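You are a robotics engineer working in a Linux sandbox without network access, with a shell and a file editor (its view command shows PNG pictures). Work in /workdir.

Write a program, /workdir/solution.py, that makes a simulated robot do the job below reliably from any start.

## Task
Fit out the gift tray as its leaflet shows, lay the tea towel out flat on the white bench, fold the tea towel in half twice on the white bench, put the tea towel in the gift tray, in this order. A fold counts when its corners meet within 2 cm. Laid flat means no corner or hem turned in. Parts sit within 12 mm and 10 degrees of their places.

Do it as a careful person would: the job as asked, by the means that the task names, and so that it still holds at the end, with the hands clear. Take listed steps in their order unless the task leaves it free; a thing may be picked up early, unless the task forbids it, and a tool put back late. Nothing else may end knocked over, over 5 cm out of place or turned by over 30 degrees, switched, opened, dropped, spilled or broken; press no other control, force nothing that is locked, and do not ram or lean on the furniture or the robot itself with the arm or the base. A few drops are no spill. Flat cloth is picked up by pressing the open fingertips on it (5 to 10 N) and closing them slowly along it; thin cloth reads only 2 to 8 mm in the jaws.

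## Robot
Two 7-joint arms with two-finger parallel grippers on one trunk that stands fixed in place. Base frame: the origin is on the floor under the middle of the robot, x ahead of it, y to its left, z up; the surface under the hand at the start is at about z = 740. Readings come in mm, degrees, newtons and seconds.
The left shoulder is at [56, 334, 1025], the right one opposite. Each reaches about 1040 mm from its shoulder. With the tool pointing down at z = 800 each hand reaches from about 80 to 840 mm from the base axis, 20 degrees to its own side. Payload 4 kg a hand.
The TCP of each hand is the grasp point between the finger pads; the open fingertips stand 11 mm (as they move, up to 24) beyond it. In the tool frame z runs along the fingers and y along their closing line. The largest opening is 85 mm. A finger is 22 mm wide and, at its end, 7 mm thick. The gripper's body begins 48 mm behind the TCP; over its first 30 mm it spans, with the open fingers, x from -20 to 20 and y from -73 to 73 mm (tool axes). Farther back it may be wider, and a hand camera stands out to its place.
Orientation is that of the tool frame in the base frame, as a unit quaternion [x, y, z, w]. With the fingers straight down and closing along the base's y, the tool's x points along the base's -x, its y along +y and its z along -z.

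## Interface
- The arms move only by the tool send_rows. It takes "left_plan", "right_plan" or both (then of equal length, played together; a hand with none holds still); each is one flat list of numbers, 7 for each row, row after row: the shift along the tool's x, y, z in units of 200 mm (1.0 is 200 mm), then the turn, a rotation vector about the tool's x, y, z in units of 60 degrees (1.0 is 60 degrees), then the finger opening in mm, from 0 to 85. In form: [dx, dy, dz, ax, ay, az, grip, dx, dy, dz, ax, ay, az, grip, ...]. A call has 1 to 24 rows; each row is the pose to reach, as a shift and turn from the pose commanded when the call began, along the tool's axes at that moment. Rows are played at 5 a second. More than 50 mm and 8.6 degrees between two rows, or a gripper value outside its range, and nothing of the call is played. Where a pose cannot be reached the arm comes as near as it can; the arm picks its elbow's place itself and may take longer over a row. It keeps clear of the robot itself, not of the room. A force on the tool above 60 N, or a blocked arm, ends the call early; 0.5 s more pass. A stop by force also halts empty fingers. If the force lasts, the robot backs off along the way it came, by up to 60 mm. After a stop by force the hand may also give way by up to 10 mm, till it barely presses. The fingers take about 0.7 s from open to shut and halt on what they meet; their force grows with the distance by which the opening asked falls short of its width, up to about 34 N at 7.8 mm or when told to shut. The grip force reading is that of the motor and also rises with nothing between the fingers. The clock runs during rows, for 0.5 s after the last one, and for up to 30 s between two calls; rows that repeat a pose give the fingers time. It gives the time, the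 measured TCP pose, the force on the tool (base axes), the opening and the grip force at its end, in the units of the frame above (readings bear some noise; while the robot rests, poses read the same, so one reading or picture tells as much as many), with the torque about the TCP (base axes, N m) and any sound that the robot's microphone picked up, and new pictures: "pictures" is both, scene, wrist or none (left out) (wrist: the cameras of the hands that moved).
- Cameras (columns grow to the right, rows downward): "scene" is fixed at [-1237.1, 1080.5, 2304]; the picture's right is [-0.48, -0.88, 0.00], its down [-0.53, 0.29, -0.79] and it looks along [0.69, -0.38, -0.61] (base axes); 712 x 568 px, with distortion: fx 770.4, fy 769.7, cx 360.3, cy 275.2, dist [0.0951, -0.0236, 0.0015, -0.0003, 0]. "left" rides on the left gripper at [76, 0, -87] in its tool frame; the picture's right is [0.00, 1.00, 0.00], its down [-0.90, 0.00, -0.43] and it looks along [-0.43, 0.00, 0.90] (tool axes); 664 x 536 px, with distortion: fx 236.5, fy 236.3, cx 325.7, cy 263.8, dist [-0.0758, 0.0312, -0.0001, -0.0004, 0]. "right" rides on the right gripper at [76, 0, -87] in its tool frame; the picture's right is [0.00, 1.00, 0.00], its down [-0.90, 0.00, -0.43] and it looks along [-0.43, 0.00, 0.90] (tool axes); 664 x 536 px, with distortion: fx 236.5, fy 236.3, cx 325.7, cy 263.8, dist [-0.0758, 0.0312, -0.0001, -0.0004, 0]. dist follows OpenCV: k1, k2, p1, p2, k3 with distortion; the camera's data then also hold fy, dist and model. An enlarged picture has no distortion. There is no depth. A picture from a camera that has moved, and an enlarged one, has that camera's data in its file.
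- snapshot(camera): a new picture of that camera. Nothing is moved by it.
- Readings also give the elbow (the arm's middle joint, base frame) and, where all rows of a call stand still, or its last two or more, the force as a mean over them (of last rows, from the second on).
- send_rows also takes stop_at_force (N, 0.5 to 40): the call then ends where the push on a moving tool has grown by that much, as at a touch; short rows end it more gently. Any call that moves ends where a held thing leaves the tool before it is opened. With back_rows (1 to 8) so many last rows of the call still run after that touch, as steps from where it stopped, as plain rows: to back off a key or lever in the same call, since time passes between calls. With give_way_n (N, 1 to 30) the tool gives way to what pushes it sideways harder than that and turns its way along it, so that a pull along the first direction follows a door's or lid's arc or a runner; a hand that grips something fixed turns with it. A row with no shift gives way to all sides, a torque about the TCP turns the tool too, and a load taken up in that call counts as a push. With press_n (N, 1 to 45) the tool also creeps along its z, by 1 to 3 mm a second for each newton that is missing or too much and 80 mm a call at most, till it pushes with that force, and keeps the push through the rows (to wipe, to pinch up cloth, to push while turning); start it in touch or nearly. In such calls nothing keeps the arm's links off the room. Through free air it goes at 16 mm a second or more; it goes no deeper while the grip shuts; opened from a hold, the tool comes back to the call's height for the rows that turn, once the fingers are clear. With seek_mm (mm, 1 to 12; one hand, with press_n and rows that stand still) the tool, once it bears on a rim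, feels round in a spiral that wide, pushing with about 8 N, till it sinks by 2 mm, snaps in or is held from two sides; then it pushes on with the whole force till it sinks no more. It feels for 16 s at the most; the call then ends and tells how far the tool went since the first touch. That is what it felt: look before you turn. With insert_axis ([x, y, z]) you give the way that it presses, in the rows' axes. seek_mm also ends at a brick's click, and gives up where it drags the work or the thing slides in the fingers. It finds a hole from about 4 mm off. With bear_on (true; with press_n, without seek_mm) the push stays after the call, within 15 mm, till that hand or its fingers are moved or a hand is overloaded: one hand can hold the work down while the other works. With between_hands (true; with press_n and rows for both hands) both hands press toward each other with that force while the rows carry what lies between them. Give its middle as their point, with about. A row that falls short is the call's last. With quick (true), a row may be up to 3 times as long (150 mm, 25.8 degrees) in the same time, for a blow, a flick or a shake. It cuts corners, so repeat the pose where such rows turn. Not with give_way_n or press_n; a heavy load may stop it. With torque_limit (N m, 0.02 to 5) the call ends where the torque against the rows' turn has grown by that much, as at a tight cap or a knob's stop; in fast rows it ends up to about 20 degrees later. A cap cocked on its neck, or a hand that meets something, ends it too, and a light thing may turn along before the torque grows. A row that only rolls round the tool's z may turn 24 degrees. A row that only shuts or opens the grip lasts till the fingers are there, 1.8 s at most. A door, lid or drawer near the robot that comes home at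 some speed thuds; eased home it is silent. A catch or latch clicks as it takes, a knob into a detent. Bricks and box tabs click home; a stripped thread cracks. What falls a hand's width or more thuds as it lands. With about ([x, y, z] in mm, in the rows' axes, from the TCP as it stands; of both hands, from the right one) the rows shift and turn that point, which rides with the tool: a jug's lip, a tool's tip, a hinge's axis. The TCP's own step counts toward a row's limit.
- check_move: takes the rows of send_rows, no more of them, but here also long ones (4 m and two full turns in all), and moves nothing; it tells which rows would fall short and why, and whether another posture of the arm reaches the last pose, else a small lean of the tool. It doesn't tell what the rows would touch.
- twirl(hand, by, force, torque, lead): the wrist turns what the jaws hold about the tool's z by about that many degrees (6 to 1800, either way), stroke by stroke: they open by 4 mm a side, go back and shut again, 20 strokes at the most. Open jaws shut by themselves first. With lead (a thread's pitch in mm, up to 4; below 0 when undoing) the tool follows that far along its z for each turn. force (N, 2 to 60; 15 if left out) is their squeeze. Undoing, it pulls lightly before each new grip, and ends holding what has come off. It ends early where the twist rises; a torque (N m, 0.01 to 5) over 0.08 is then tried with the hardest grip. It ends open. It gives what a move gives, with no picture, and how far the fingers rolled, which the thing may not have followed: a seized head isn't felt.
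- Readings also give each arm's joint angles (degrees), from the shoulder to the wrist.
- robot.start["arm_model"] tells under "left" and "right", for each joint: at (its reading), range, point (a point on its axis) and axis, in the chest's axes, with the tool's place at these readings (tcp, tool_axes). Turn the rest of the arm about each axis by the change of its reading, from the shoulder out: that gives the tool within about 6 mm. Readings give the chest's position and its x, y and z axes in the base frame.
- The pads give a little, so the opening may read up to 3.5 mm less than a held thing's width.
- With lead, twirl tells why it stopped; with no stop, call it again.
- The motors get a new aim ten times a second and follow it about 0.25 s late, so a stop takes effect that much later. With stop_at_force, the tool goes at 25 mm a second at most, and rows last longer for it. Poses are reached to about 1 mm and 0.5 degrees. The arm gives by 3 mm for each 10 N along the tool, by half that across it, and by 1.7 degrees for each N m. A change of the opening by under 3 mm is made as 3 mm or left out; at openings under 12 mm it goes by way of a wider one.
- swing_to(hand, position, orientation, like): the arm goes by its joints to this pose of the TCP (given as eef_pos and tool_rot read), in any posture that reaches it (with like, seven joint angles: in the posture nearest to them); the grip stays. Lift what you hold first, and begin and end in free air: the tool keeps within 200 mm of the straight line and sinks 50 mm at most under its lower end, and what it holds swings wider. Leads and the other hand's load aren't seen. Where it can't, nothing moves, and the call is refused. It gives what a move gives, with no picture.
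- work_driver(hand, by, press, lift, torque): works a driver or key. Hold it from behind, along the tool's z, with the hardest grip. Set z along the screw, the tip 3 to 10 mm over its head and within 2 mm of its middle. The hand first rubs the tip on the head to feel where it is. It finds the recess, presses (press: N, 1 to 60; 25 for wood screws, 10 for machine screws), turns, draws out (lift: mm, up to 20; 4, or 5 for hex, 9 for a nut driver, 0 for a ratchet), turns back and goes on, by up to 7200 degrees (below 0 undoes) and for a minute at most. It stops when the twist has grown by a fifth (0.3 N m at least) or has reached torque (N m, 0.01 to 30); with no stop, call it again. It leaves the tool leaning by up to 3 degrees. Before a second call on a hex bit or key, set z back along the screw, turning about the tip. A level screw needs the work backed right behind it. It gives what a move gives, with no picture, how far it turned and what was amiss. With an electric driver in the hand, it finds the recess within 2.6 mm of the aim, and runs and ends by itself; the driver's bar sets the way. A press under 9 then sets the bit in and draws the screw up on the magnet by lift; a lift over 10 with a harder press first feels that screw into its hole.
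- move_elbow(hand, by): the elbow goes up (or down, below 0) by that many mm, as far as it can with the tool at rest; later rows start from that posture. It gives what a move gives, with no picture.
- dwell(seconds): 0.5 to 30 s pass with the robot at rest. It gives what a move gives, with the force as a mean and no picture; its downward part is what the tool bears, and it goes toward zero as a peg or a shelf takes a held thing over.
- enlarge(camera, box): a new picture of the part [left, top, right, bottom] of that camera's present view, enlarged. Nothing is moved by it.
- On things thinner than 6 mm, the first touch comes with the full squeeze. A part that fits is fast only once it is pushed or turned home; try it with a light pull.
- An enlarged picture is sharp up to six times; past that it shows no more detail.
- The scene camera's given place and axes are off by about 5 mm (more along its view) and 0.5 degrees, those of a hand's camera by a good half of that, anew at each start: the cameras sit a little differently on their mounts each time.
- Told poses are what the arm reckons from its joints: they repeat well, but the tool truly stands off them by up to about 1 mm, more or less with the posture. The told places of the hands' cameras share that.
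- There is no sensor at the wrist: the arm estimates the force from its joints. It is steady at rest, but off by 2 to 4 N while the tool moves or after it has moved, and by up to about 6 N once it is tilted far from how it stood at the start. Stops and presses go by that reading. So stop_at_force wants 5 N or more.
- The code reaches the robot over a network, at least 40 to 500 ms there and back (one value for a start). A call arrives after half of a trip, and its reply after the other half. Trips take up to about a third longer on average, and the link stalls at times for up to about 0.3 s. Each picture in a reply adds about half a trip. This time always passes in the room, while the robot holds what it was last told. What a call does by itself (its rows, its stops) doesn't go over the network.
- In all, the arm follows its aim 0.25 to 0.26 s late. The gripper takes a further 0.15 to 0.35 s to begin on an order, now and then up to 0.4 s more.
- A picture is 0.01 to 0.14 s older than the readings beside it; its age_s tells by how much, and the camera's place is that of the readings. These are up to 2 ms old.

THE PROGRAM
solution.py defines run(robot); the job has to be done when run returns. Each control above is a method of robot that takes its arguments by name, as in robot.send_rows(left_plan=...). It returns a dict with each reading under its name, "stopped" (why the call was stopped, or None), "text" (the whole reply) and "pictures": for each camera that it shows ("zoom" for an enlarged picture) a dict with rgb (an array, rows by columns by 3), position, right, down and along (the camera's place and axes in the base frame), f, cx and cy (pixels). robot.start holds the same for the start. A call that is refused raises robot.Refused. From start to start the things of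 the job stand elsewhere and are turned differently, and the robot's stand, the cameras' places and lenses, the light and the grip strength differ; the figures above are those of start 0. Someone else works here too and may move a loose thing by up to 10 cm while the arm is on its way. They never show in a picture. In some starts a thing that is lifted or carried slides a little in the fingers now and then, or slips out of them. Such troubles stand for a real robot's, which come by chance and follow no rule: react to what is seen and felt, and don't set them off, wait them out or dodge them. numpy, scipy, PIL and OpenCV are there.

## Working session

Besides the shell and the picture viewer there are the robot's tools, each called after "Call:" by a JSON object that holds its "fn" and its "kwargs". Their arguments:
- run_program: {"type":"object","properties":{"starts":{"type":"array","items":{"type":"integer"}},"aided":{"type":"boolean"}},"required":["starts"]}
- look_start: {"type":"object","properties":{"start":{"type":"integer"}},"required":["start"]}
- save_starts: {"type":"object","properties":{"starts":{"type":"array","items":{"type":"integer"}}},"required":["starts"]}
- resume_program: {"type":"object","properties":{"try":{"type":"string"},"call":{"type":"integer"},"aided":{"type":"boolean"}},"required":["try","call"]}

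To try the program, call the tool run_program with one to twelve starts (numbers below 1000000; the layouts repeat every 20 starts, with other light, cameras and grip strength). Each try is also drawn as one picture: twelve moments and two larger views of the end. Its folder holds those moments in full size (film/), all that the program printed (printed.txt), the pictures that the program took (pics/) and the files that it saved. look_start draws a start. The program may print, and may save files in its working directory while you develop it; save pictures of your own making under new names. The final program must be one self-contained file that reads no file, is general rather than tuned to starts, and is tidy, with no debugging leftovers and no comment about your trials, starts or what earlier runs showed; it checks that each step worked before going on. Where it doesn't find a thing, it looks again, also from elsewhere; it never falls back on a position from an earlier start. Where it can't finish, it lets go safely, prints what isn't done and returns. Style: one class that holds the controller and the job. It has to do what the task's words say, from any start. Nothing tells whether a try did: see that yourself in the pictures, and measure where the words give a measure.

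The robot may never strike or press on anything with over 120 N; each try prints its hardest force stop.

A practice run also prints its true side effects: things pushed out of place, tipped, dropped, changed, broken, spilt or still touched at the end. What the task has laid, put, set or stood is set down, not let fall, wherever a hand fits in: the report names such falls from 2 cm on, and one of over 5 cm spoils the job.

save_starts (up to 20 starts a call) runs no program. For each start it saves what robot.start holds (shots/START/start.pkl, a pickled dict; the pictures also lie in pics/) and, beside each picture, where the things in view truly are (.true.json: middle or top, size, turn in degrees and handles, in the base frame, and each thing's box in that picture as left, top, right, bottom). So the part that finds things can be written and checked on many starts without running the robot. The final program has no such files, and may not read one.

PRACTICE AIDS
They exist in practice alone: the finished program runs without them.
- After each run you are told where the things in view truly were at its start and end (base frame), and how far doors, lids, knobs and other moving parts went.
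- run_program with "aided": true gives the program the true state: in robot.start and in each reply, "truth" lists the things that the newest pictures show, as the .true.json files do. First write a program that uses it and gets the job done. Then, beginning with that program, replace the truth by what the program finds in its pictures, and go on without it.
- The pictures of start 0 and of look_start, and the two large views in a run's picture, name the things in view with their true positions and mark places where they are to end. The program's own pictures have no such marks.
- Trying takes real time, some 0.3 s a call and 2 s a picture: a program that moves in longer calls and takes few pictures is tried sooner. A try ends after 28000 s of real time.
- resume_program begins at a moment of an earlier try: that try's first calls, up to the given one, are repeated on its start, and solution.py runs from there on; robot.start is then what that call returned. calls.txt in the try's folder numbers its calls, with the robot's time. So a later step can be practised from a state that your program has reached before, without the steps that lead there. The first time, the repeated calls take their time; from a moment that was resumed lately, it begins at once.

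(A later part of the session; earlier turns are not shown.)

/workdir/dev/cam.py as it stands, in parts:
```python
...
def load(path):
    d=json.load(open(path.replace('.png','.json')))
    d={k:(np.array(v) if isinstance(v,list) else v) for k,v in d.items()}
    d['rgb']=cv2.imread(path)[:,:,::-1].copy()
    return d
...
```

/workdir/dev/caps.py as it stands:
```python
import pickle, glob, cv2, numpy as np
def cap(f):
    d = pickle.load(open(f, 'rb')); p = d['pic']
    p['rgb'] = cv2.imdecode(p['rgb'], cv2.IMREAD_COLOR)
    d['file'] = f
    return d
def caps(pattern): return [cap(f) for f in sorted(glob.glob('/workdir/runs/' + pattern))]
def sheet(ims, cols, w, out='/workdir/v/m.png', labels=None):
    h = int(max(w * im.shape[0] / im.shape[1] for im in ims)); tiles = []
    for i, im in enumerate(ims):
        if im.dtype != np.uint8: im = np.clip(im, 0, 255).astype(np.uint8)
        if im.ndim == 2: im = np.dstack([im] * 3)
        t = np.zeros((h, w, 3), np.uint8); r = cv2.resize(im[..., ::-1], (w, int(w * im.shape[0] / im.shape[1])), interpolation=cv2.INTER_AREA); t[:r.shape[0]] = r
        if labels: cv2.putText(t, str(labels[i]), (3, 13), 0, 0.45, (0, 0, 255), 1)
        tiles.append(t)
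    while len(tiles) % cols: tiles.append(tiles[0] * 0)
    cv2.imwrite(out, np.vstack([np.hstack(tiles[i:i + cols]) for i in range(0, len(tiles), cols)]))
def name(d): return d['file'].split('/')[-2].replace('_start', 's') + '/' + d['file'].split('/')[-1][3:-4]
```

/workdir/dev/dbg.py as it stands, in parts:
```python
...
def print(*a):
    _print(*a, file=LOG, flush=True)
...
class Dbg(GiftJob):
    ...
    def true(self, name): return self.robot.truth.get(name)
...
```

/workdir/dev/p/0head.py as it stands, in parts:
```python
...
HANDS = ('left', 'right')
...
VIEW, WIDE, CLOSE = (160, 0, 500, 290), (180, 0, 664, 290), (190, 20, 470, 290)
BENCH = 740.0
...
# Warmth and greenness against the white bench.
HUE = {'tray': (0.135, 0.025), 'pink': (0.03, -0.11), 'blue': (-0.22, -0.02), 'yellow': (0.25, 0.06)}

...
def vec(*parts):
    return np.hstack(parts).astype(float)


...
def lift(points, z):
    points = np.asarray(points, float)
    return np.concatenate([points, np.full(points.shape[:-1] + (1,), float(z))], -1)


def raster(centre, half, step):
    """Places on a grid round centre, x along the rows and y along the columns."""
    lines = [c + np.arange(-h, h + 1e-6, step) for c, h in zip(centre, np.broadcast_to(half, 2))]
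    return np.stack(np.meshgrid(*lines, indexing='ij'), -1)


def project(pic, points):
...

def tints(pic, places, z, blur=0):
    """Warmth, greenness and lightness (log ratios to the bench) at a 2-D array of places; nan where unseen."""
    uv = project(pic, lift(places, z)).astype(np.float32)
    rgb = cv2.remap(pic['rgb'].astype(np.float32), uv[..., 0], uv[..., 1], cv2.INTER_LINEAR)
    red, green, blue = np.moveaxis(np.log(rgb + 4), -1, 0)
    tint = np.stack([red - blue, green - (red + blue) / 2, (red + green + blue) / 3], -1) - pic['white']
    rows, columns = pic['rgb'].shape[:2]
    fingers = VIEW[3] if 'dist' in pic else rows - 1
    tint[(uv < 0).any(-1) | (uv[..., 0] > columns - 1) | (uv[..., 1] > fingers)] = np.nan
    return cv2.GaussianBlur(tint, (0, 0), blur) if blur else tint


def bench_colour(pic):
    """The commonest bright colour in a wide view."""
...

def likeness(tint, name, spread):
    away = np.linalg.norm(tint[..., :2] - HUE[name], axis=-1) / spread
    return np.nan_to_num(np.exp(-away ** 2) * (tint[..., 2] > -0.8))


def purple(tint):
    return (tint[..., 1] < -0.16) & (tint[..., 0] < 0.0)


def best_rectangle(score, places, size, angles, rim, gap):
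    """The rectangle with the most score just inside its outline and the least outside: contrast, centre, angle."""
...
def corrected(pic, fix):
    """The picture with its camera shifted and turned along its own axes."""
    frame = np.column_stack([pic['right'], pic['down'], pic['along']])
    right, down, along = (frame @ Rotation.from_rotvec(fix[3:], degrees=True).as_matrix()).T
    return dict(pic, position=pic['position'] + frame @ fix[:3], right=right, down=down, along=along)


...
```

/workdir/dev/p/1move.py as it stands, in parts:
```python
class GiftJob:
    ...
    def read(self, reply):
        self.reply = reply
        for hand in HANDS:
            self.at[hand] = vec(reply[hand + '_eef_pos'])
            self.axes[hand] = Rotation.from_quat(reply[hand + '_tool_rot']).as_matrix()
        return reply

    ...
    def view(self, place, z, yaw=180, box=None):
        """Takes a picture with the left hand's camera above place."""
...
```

```bash
cd /workdir/runs; for s in 27 31 37 34; do echo == $s; cut -c1-140 037_start$s/log.txt | head -24; done; echo == 39;  cut -c1-140 037_start39/log.txt | sed -n '12,50p'
```

```text
== 27
#15 t38 survey () -> None tray [338. -88.] 0.0
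   true tray [380.0, -130.0, 755.0]
#19 t46 find_divider () -> ([387.8 514.6] -0.2)
#22 t53 take ([387.8 514.6 787. ] R(y-0.2 t0) 17 16 3) -> True
      [div [334 -18 850] y-90 t0]
#23 t57 carry (850 0 70.0) -> True
#24 t57 rim_seen ({..}) -> False tray [338. -88.] 0.0
      [div [336 -17 797] y-90 t0]
      [div [336 -18 790] y-90 t1]
      [div [331 -22 781] y-89 t7]
#39 t90 rim_seen ({..}) -> False tray [338. -88.] 0.0
#47 t101 rim_seen ({..}) -> False tray [342. -68.] 0.0
STUCK the gift tray wasn't found
END t 110.3 -90.0 ('div', [-49, 108, 26], 7) ('pink', [-123, 764, 12], 6) ('blue', [163, 771, 11], 7) ('yellow', [17, 722, 12], 0)
== 31
#11 t28 survey () -> None tray [480.2 -79.5] -0.1
   true tray [480.0, -80.0, 755.0]
#15 t35 find_divider () -> ([498.4 581.5] 2.9)
#18 t41 take ([498.4 581.5 787. ] R(y2.9 t0) 17 16 3) -> True
      [div [500 560 751] y93 t119]
   #19 stopped: stopped in row 5 (left hand): the held thing left the tool; the commanded pose is now the measured one
#19 t42 carry (850 0 70.0) -> False
#22 t49 rim_seen ({..}) -> True tray [480.  -79.2] 0.0
#22 t49 divider_seated () -> False
   #41 short left [ 531.  733. 1108.] for [ 534.  741. 1113.] [-41.  54.   1.   8.  -0. 118.  40.]
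   refused swing_to it found no way there; nothing moved
   #42 short left [ 531.  735. 1108.] for [ 534.  741. 1113.] [-41.  54.   1.   8.  -1. 118.  41.]
STUCK the divider wasn't found standing
END t 81.0 -90.0 ('div', [20, 640, -4], 119) ('pink', [-93, 752, 12], 0) ('blue', [157, 735, 12], 0) ('yellow', [30, 762, 12], 0)
== 37
#11 t32 survey () -> None tray [ 430.2 -130.5] -0.1
   true tray [430.0, -130.0, 755.0]
#15 t39 find_divider () -> ([453.5 517.2] 1.1)
   #17 stopped: stopped in row 4 (left hand): the force on the tool changed by as much as was asked; the commanded pose now li
#18 t46 take ([453.5 517.2 787. ] R(y1.1 t0) 17 16 3) -> False
#23 t52 find_divider () -> ([453.2 517. ] 1.1)
   #25 stopped: stopped in row 3 (left hand): the force on the tool changed by as much as was asked; the commanded pose now li
#26 t59 take ([453.2 517.  787. ] R(y1.1 t0) 17 16 3) -> False
#31 t64 find_divider () -> ([453.7 517.4] 1.1)
   #33 stopped: stopped in row 3 (left hand): the force on the tool changed by as much as was asked; the commanded pose now li
#34 t71 take ([453.7 517.4 787. ] R(y1.1 t0) 17 16 3) -> False
#39 t77 find_divider () -> ([453.2 517.1] 1.1)
   #41 stopped: stopped in row 3 (left hand): the force on the tool changed by as much as was asked; the commanded pose now li
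#42 t84 take ([453.2 517.1 787. ] R(y1.1 t0) 17 16 3) -> False
#47 t89 find_divider () -> ([453.7 517. ] 1.1)
   #49 stopped: stopped in row 3 (left hand): the force on the tool changed by as much as was asked; the commanded pose now li
#50 t96 take ([453.7 517.  787. ] R(y1.1 t0) 17 16 3) -> False
STUCK the divider isn't in its slots
END t 96.2 -90.0 ('div', [23, 648, 12], 0) ('pink', [-125, 758, 12], 0) ('blue', [172, 704, 12], 0) ('yellow', [43, 699, 12], 0)
== 34
#11 t28 survey () -> None tray [ 380.5 -157.5] -0.2
   true tray [380.0, -130.0, 755.0]
#15 t35 find_divider () -> ([396.7 525.7] 1.2)
#18 t41 take ([396.7 525.7 787. ] R(y1.2 t0) 17 16 3) -> True
      [div [380 -87 846] y-90 t0]
#19 t46 carry (850 0 70.0) -> True
#20 t46 rim_seen ({..}) -> False tray [ 380.5 -157.5] -0.2
      [div [381 -85 797] y-90 t0]
      [div [380 -86 787] y-90 t0]
      [div [381 -86 776] y-90 t0]
      [div [379 -89 766] y-90 t0]
#29 t61 rim_seen ({..}) -> False tray [ 380.5 -157.5] -0.2
#33 t65 rim_seen ({..}) -> False tray [ 362. -152.] 0.0
#37 t70 rim_seen ({..}) -> True tray [ 380.1 -130.8] -0.1
#37 t70 divider_seated () -> True
#41 t77 measure_box (pink [277.1 623.2] 144.0) -> ([272.1 622.8 786.9] R(y146.6 t2))
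#44 t84 take ([272.1 622.8 786.9] R(y-33.4 t0) 13 62 50.0) -> True
      [pink [433 -29 843] y-90 t1]
#45 t88 carry (855 55.0 102.5) -> True
#46 t88 rim_seen ({..}) -> True tray [ 379.6 -130.8] -0.2
      [pink [436 -27 821] y-90 t0]
      [pink [434 -28 780] y-90 t0]
      [pink [456 -26 780] y-90 t0]
#49 t93 lower_box (pink) -> True
== 39
#28 t62 divider_seated () -> True
#32 t71 measure_box (pink [296.5 719.4] 102.0) -> ([293.1 721.7 788.1] R(y99.8 t1))
#35 t78 take ([293.1 721.7 788.1] R(y-80.2 t0) 13 62 50.0) -> True
      [pink [310 606 776] y-158 t26]
   #36 stopped: stopped in row 8 (left hand): the held thing left the tool; the commanded pose is now the measured one
#36 t81 carry (855 55.0 102.5) -> False
#39 t87 rim_seen ({..}) -> True tray [381.8 -31.9] -0.5
#39 t87 box_seated (pink) -> False
#47 t103 measure_box (pink [305.8 605.1] 108.0) -> None
#56 t121 measure_box (pink [320.8 575.1] 120.0) -> None
#61 t130 measure_box (pink [305.8 603.1] 108.0) -> ([302.5 601.7 793.7] R(y111.4 t26))
      [pink [303 604 776] y-158 t26]
      [pink [306 605 774] y-159 t19]
#65 t142 take ([302.5 601.7 793.7] R(y-68.6 t0) 13 62 50.0) -> False
#72 t152 measure_box (pink [299.8 602.1] 108.0) -> ([300.8 603.1 795.4] R(y109.9 t18))
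      [pink [303 604 775] y-159 t22]
      [pink [306 602 773] y-159 t19]
#76 t164 take ([300.8 603.1 795.4] R(y-70.1 t5) 13 62 50.0) -> False
#85 t180 measure_box (pink [302.8 599.1] 114.0) -> ([302.  596.1 795.4] R(y113.4 t19))
      [pink [302 601 774] y-160 t21]
      [pink [303 601 773] y-160 t18]
#89 t195 take ([302.  596.1 795.4] R(y-66.6 t10) 13 62 50.0) -> False
#96 t205 measure_box (pink [299.8 599.1] 114.0) -> ([301.1 594.6 793.2] R(y112.6 t19))
#99 t212 take ([301.1 594.6 793.2] R(y-67.4 t11) 13 62 50.0) -> True
      [pink [439  75 846] y-89 t17]
#100 t217 carry (855 55.0 102.5) -> True
#101 t217 rim_seen ({..}) -> True tray [379.9 -30.3] -0.3
      [pink [436  76 821] y-90 t18]
      [pink [436  75 784] y-91 t16]
      [pink [453  74 784] y-91 t15]
#104 t223 lower_box (pink) -> True
      [pink [453  73 776] y-90 t36]
   #105 short left [456.  76. 888.] for [453.  70. 895.] [172. -49. 111.  98.  49.  69. -73.]
   #107 short left [372.  29. 968.] for [334.  10. 988.] [176. -47.  95.  97.  47.  82. -87.]
#109 t236 rim_seen ({..}) -> True tray [381.8 -31.1] -0.4
#111 t242 box_seated (pink) -> False
#122 t260 measure_box (pink [452.8  74.9] 0.0) -> None
#135 t283 measure_box (pink [452.8  70.9] 0.0) -> None
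STUCK the pink box wasn't found
```

```bash
cd /workdir/dev; cat >> caps.py <<'E'
exec(open('/workdir/dev/p/0head.py').read())
np.set_printoptions(precision=1,suppress=True,linewidth=250)
def pic_of(d):
    h=d['args']['camera']
    q=corrected(d['pic'],d['job']['fix'][h])
    return dict(q,white=d['job']['white'][h] if h in d['job']['white'] else bench_colour(q))
def ortho(q,P,z):
    uv=project(q,lift(P,z)).astype(np.float32); return cv2.remap(q['rgb'],uv[...,0],uv[...,1],1)
E
cat > t8.py <<'E'
from caps import *
ims=[];lab=[]
for s in (27,34,26):
    d=caps(f'037_start{s}/cap001*')[0]; q=pic_of(d)
    P=raster((450,10),(300,450),4); T=tints(q,P,760,0.8); L=likeness(T,'tray',0.06)
    print(s,q['white'].round(3).tolist(),best_rectangle(L,P,(270,270),range(-40,45,5),30,8), np.nanmedian(tints(q,raster((380,-130),90,4),744),(0,1)).round(3).tolist())
    ims+=[d['pic']['rgb'],255*L[::-1,::-1]]+[x['pic']['rgb'] for x in caps(f'037_start{s}/cap*survey*')[:2]]
sheet(ims,4,400)
E
python3 t8.py
```

```text
27 [0.08900000154972076, 0.04100000113248825, 5.525000095367432] (0.19153109192848206, array([346., -96.]), 0.0) [0.23800000548362732, -0.0020000000949949026, -0.12999999523162842]
34 [0.16500000655651093, 0.00800000037997961, 5.210999965667725] (0.38918304443359375, array([ 374., -152.]), 0.0) [0.1599999964237213, 0.02800000086426735, -0.21699999272823334]
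26 [0.06700000166893005, 0.024000000208616257, 5.406000137329102] (0.4786875545978546, array([ 370., -124.]), 0.0) [0.15000000596046448, 0.026000000536441803, -0.17900000512599945]
```

View /workdir/v/m.png

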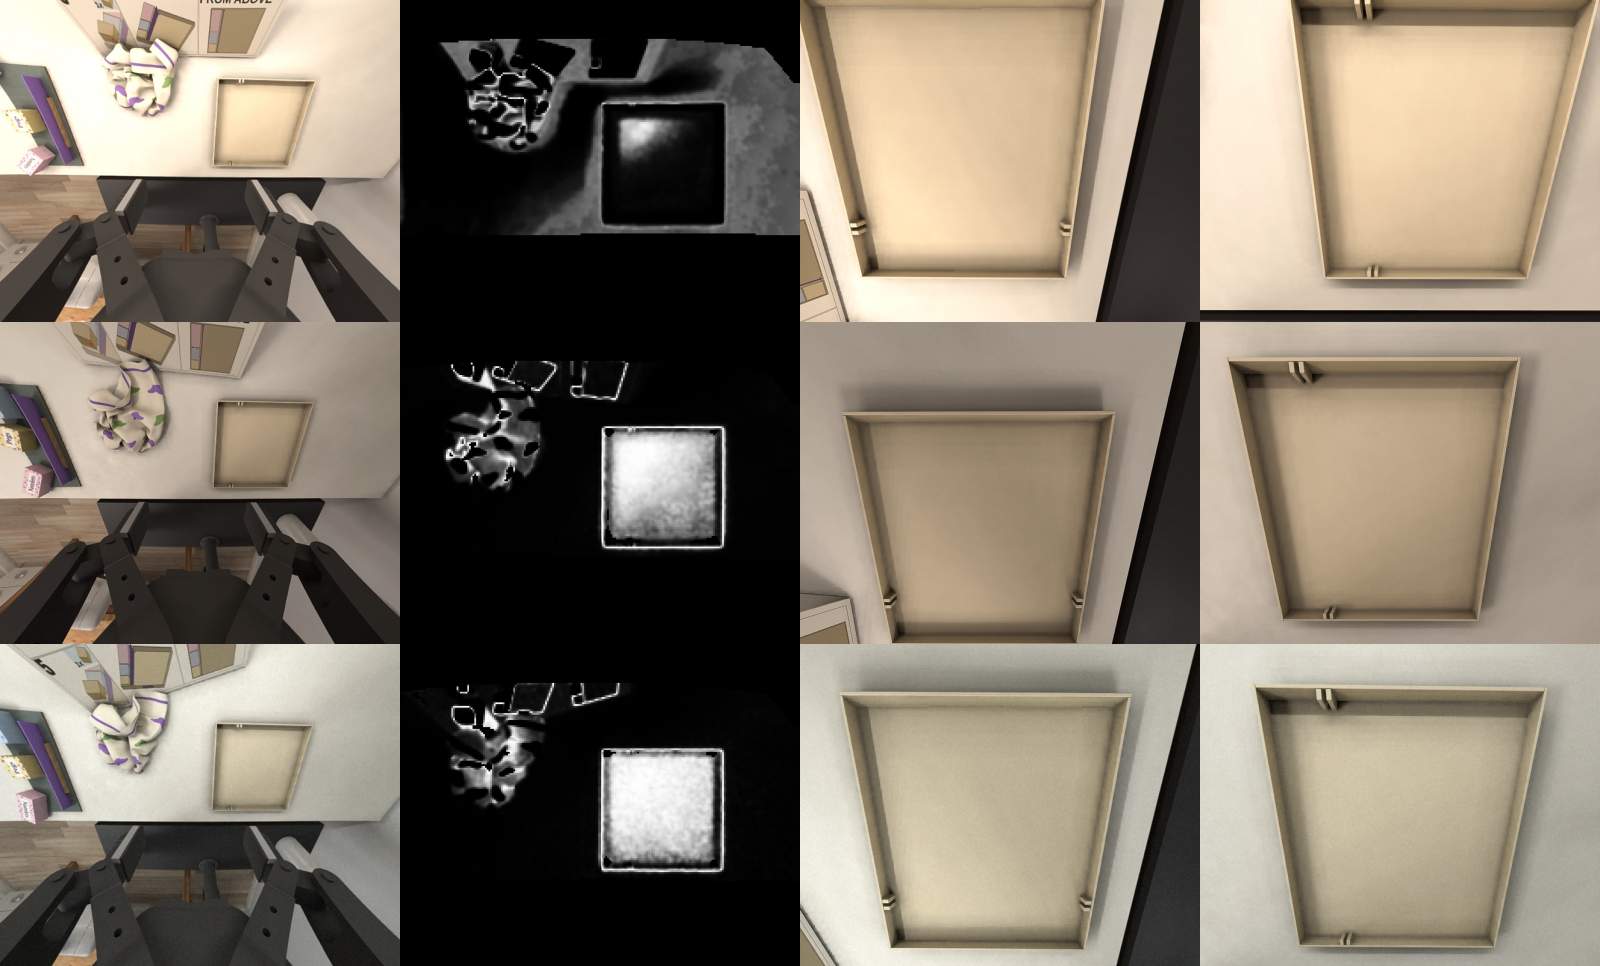

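Call:
{"fn": "save_starts", "kwargs": {"starts": [20,21,22,23,24,25,26,27,28,29,30,31,32,33,34,35,36,37,38,39]}}

```text
shots/20: start.pkl, pics/000_scene.true.json, pics/000_right.true.json, pics/000_left.true.json
shots/21: start.pkl, pics/000_scene.true.json, pics/000_right.true.json, pics/000_left.true.json
shots/22: start.pkl, pics/000_scene.true.json, pics/000_right.true.json, pics/000_left.true.json
shots/23: start.pkl, pics/000_scene.true.json, pics/000_right.true.json, pics/000_left.true.json
shots/24: start.pkl, pics/000_scene.true.json, pics/000_right.true.json, pics/000_left.true.json
shots/25: start.pkl, pics/000_scene.true.json, pics/000_right.true.json, pics/000_left.true.json
shots/26: start.pkl, pics/000_scene.true.json, pics/000_right.true.json, pics/000_left.true.json
shots/27: start.pkl, pics/000_scene.true.json, pics/000_right.true.json, pics/000_left.true.json
shots/28: start.pkl, pics/000_scene.true.json, pics/000_right.true.json, pics/000_left.true.json
shots/29: start.pkl, pics/000_scene.true.json, pics/000_right.true.json, pics/000_left.true.json
shots/30: start.pkl, pics/000_scene.true.json, pics/000_right.true.json, pics/000_left.true.json
shots/31: start.pkl, pics/000_scene.true.json, pics/000_right.true.json, pics/000_left.true.json
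shots/32: start.pkl, pics/000_scene.true.json, pics/000_right.true.json, pics/000_left.true.json
shots/33: start.pkl, pics/000_scene.true.json, pics/000_right.true.json, pics/000_left.true.json
shots/34: start.pkl, pics/000_scene.true.json, pics/000_right.true.json, pics/000_left.true.json
shots/35: start.pkl, pics/000_scene.true.json, pics/000_right.true.json, pics/000_left.true.json
shots/36: start.pkl, pics/000_scene.true.json, pics/000_right.true.json, pics/000_left.true.json
shots/37: start.pkl, pics/000_scene.true.json, pics/000_right.true.json, pics/000_left.true.json
shots/38: start.pkl, pics/000_scene.true.json, pics/000_right.true.json, pics/000_left.true.json
shots/39: start.pkl, pics/000_scene.true.json, pics/000_right.true.json, pics/000_left.true.json
```

```bash
cd /workdir/dev; cat > t9.py <<'E'
from caps import *
import json
for s in range(40):
    d=pickle.load(open(f'/workdir/shots/{s}/start.pkl','rb')); th={t['name']:t for t in json.load(open(f'/workdir/shots/{s}/pics/000_scene.true.json'))['things'] if 'centre' in t}
    tx,ty=th['gift tray']['centre'][:2] if 'gift tray' in th else (430,-50); out=[]
    for h in HANDS:
        q=d['pictures'][h]; q={k:(np.array(v) if isinstance(v,list) else v) for k,v in q.items()}
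        P=raster((tx,ty+200),(180,400),5); uv=project(q,lift(P,740)); ok=(uv>0).all(-1)&(uv[...,0]<663)&(uv[...,1]<290)
        px=ortho(q,P,740)[ok].astype(float)
        out.append(str(np.percentile(px,85,axis=0).astype(int)) if len(px)>100 else '-')
    print(s,*out,end=' | ' if s%3!=2 else '\n')
E
python3 t9.py
```

```text
0 [213 205 195] [214 201 191] | 1 [178 171 158] [200 194 179] | 2 [192 184 171] [202 200 191]
3 [209 198 178] [201 193 173] | 4 [214 215 206] [197 192 183] | 5 [187 178 158] [169 159 140]
6 [199 190 181] [207 196 187] | 7 [223 207 188] [206 201 194] | 8 [189 179 164] [193 190 183]
9 [185 179 167] [174 162 148] | 10 [197 186 172] [189 170 152] | 11 [240 221 204] [232 220 203]
12 [234 223 210] [204 196 187] | 13 [197 188 171] [183 171 153] | 14 [199 191 182] [218 216 208]
15 [194 180 166] [189 177 164] | 16 [192 184 171] [171 165 150] | 17 [229 215 194] [217 210 193]
18 [211 212 200] [211 203 184] | 19 [189 180 169] [185 172 160] | 20 [189 179 154] [168 151 128]
21 [233 223 204] [228 213 193] | 22 [223 217 207] [171 175 172] | 23 [244 238 226] [213 205 194]
24 [177 165 143] [180 177 161] | 25 [162 152 142] [178 168 154] | 26 [221 218 206] [221 214 201]
27 [255 252 231] [246 235 219] | 28 [224 221 215] [185 185 178] | 29 [235 236 229] [200 203 202]
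30 [171 165 150] [203 198 184] | 31 [219 206 186] [211 208 198] | 32 [163 159 153] [235 221 206]
33 [162 155 142] [167 158 146] | 34 [220 203 186] [214 200 182] | 35 [205 198 182] [207 194 172]
36 [233 250 246] [221 212 198] | 37 [187 177 164] [201 190 174] | 38 [175 168 153] [178 179 168]
39 [206 196 186] [226 214 204] | 
```

```bash
cd /workdir/dev; python3 - <<'E'
s=open('p/0head.py').read()
a=s.index("def tints("); b=s.index("def likeness")
s=s[:a]+'''def sample(pic, places, z):
    """The picture's colours at a 2-D array of places; nan where they are out of view or behind the fingers."""
    uv = project(pic, lift(places, z)).astype(np.float32)
    rgb = cv2.remap(pic['rgb'].astype(np.float32), uv[..., 0], uv[..., 1], cv2.INTER_LINEAR)
    rows, columns = pic['rgb'].shape[:2]
    fingers = VIEW[3] if 'dist' in pic else rows - 1
    rgb[(uv < 0).any(-1) | (uv[..., 0] > columns - 1) | (uv[..., 1] > fingers)] = np.nan
    return rgb


def tints(pic, places, z, blur=0):
    """Warmth, greenness and lightness, as log ratios to the bench."""
    rgb = sample(pic, places, z)
    logs, clipped = np.log(rgb + 4) - pic['white'], rgb > 252
    least = np.where(clipped, logs, -np.inf).max(-1, keepdims=True)
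    sound = np.where(clipped, -np.inf, logs).max(-1, keepdims=True)
    logs = np.where(clipped, np.maximum(logs, np.where(np.isfinite(sound), sound, least)), logs)
    tint = np.float32(logs @ np.array([[1, -0.5, 1 / 3], [0, 1, 1 / 3], [-1, -0.5, 1 / 3]]))
    return cv2.GaussianBlur(tint, (0, 0), blur) if blur else tint


def bench_colour(pic):
    """The logarithms of the commonest bright colour in a wide view."""
    rgb = cv2.GaussianBlur(sample(pic, raster(pic['position'][:2], 450, 4), BENCH), (0, 0), 0.8).reshape(-1, 3)
    rgb = rgb[np.isfinite(rgb[:, 0])]
    level = np.percentile(rgb.mean(1), 70)
    logs = np.log(rgb[(rgb.mean(1) > 0.72 * level) & (rgb.max(1) <= max(250, np.percentile(rgb.max(1), 40)))] + 4)
    hues = logs - logs.mean(1, keepdims=True)
    white = np.median(hues, 0)
    for radius in (0.045, 0.03, 0.018, 0.018):
        away = np.linalg.norm(hues - white, axis=1)
        white = np.median(hues[away <= max(radius, away.min())], 0)
    return white + np.log(level + 4)


'''+s[b:]
s=s.replace("HUE = {'tray': (0.135, 0.025), ","HUE = {")
s=s.replace('''def purple(tint):''','''def beige(tint):
    return np.nan_to_num(np.clip((tint[..., 0] - 0.035) / 0.06, 0, 1) * (tint[..., 1] > -0.03) * (tint[..., 2] > -0.9))


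def purple(tint):''')
open('p/0head.py','w').write(s)
E
cat > t8.py <<'E'
from caps import *
for d in caps('03[67]*/cap001*')+caps('035_start[0-5]/cap001*'):
    q=dict(d['pic'],white=bench_colour(d['pic'])); tr=vec(d['truth']['gift tray']['centre'][:2])
    P=raster((450,10),(300,450),4); T=tints(q,P,766,0.6)
    c,ctr,a=best_rectangle(beige(T),P,(270,270),range(-40,45,5),24,2)
    print(name(d)[:6],np.exp(q['white']).round(),round(c,2),ctr-tr,a, (np.nanmedian(tints(q,raster(tr,90,4),744),(0,1))*100).round(), (np.nanmedian(tints(q,raster(tr+(-100,220),50,4),744),(0,1))*100).round())
E
python3 t8.py
```

```text
036s11 [228. 209. 192.] 0.9 [ 2. -8.] 0.0 [14.  3. -9.] [ 0. -0. -1.]
036s13 [176. 168. 153.] 0.87 [0. 2.] 0.0 [ 15.   3. -18.] [ 0.  0. -3.]
036s14 [178. 171. 163.] 0.92 [-6.  2.] 0.0 [ 14.   2. -18.] [ 1.  0. -4.]
036s6/ [192. 184. 175.] 0.84 [ 2. -6.] 0.0 [ 16.   3. -21.] [ 1.  0. -6.]
036s7/ [187. 174. 157.] 0.86 [-2. -2.] 0.0 [ 16.   3. -19.] [ 1.  0. -5.]
036s8/ [196. 187. 173.] 0.95 [4. 2.] 0.0 [ 14.   3. -12.] [ 0. -0. -1.]
037s26 [227. 224. 211.] 0.94 [-2.  2.] 0.0 [ 15.   3. -17.] [ 1.  0. -6.]
037s27 [272. 249. 223.] 0.95 [ 2. -2.] 0.0 [ 13.   3. -12.] [ 0. -1. -2.]
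037s31 [192. 181. 164.] 0.91 [2. 0.] 0.0 [15.  3. -7.] [ 0.  0. -0.]
037s34 [196. 182. 166.] 0.91 [-2. -2.] 0.0 [ 16.   3. -20.] [ 1. -0. -3.]
037s37 [155. 147. 135.] 0.88 [ 0. -2.] 0.0 [ 16.   3. -17.] [ 1.  0. -5.]
037s39 [203. 191. 180.] 0.95 [-2. -2.] 0.0 [ 14.   3. -10.] [-0.  0.  0.]
035s0/ [200. 193. 183.] 0.93 [ 0. -4.] 0.0 [ 15.   3. -12.] [ 0.  0. -4.]
035s1/ [172. 165. 153.] 0.88 [-2. -2.] 0.0 [ 15.   3. -16.] [ 0.  0. -3.]
035s2/ [186. 178. 165.] 0.25 [322. 234.] 0.0 [16.  3. -8.] [ 0.  0. -1.]
035s4/ [211. 213. 204.] 0.32 [120. 220.] -40.0 [15.  3. -7.] [ 1.  0. -3.]
035s5/ [181. 172. 153.] 0.89 [-2.  0.] 0.0 [ 16.   3. -12.] [ 0.  0. -1.]
```

```bash
cd /workdir/dev; cat >> p/0head.py <<'E'


def straight_edge(slope, places, rows):
    """Strength of every straight line across the columns, by its slant and its row in the middle column."""
    slants = np.arange(-0.4, 0.401, 0.01)
    columns = np.arange(slope.shape[1])
    lines = [ndimage.map_coordinates(slope, np.broadcast_arrays(rows[:, None] + slant * (columns - columns.mean()), columns),
                                     order=1).mean(1) for slant in slants]
    return slants, np.array(lines)
E
cat > t10.py <<'E'
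from caps import *
ims=[];lab=[]
def foot(q,tr):
    P=raster(tr+(150,330),(170,230),2); T=tints(q,P,740)
    dark=np.nan_to_num(ndimage.gaussian_filter1d(T[...,2],1.0,axis=0,order=2)).clip(0,0.012)/0.012
    rows=np.arange(15,P.shape[0]-15); sl,S=straight_edge(dark,P,rows)
    i,j=np.unravel_index(np.argmax(S),S.shape)
    prof=S[max(i-1,0):i+2].max(0)
    return P,dark,sl[i],P[rows[j],0,0],S[i,j],prof,rows
for d in caps('035_start*/cap*heap*')+caps('03[67]*/cap001*'):
    w=bench_colour(caps(d['file'].split('/')[-2]+('/cap*parts*' if '035' in d['file'] else '/cap001*'))[0]['pic'])
    q=dict(d['pic'],white=w); tr=vec(d['truth']['gift tray']['centre'][:2]); lf=d['truth']['gift set leaflet']
    P,dark,s,x,sc,prof,rows=foot(q,tr)
    st=-np.tan(np.radians(lf['yaw']+90)); xt=lf['centre'][0]+st*(tr[1]+330-lf['centre'][1])
    print(name(d)[:6],'slant %.2f/%.2f'%(s,st),'x-xt %.0f'%((x-xt)/np.hypot(1,st)),'sc %.2f'%sc,'ly %d'%(lf['centre'][1]-tr[1]),end=' | ' if len(ims)%3!=2 else '\n')
    ims.append(dark[::-1,::-1]*255); lab.append(name(d)[:6])
sheet(ims,6,260,labels=lab)
E
python3 t10.py
```

```text
035s0/ slant -0.23/-0.23 x-xt -95 sc 0.72 ly 295 | 035s1/ slant 0.21/0.21 x-xt -97 sc 0.71 ly 373 | 035s10 slant -0.20/-0.21 x-xt -98 sc 0.53 ly 317
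035s12 slant 0.15/0.14 x-xt -91 sc 0.76 ly 301 | 035s15 slant 0.20/0.19 x-xt 11 sc 0.66 ly 380 | 035s16 slant 0.02/0.02 x-xt 19 sc 0.62 ly 391
035s18 slant 0.02/0.02 x-xt -98 sc 0.69 ly 209 | 035s2/ slant -0.02/-0.02 x-xt -97 sc 0.85 ly 309 | 035s4/ slant 0.11/0.09 x-xt -102 sc 0.52 ly 234
035s5/ slant 0.15/0.16 x-xt -98 sc 0.83 ly 301 | 035s7/ slant 0.12/-0.00 x-xt -135 sc 0.47 ly 239 | 035s9/ slant 0.14/0.14 x-xt -97 sc 0.71 ly 357
036s11 slant -0.28/-0.05 x-xt -190 sc 0.36 ly 192 | 036s13 slant -0.13/-0.14 x-xt -92 sc 0.78 ly 307 | 036s14 slant 0.09/0.09 x-xt -100 sc 0.79 ly 273
036s6/ slant -0.28/-0.29 x-xt -93 sc 0.57 ly 293 | 036s7/ slant 0.00/-0.00 x-xt -115 sc 0.47 ly 239 | 036s8/ slant -0.04/-0.05 x-xt -79 sc 0.61 ly 367
037s26 slant -0.28/-0.29 x-xt -97 sc 0.58 ly 293 | 037s27 slant -0.02/-0.00 x-xt -97 sc 0.41 ly 239 | Traceback (most recent call last):
  File "/workdir/dev/t10.py", line 12, in <module>
    q=dict(d['pic'],white=w); tr=vec(d['truth']['gift tray']['centre'][:2]); lf=d['truth']['gift set leaflet']
                                                                                ~~~~~~~~~~^^^^^^^^^^^^^^^^^^^^
KeyError: 'gift set leaflet'
```

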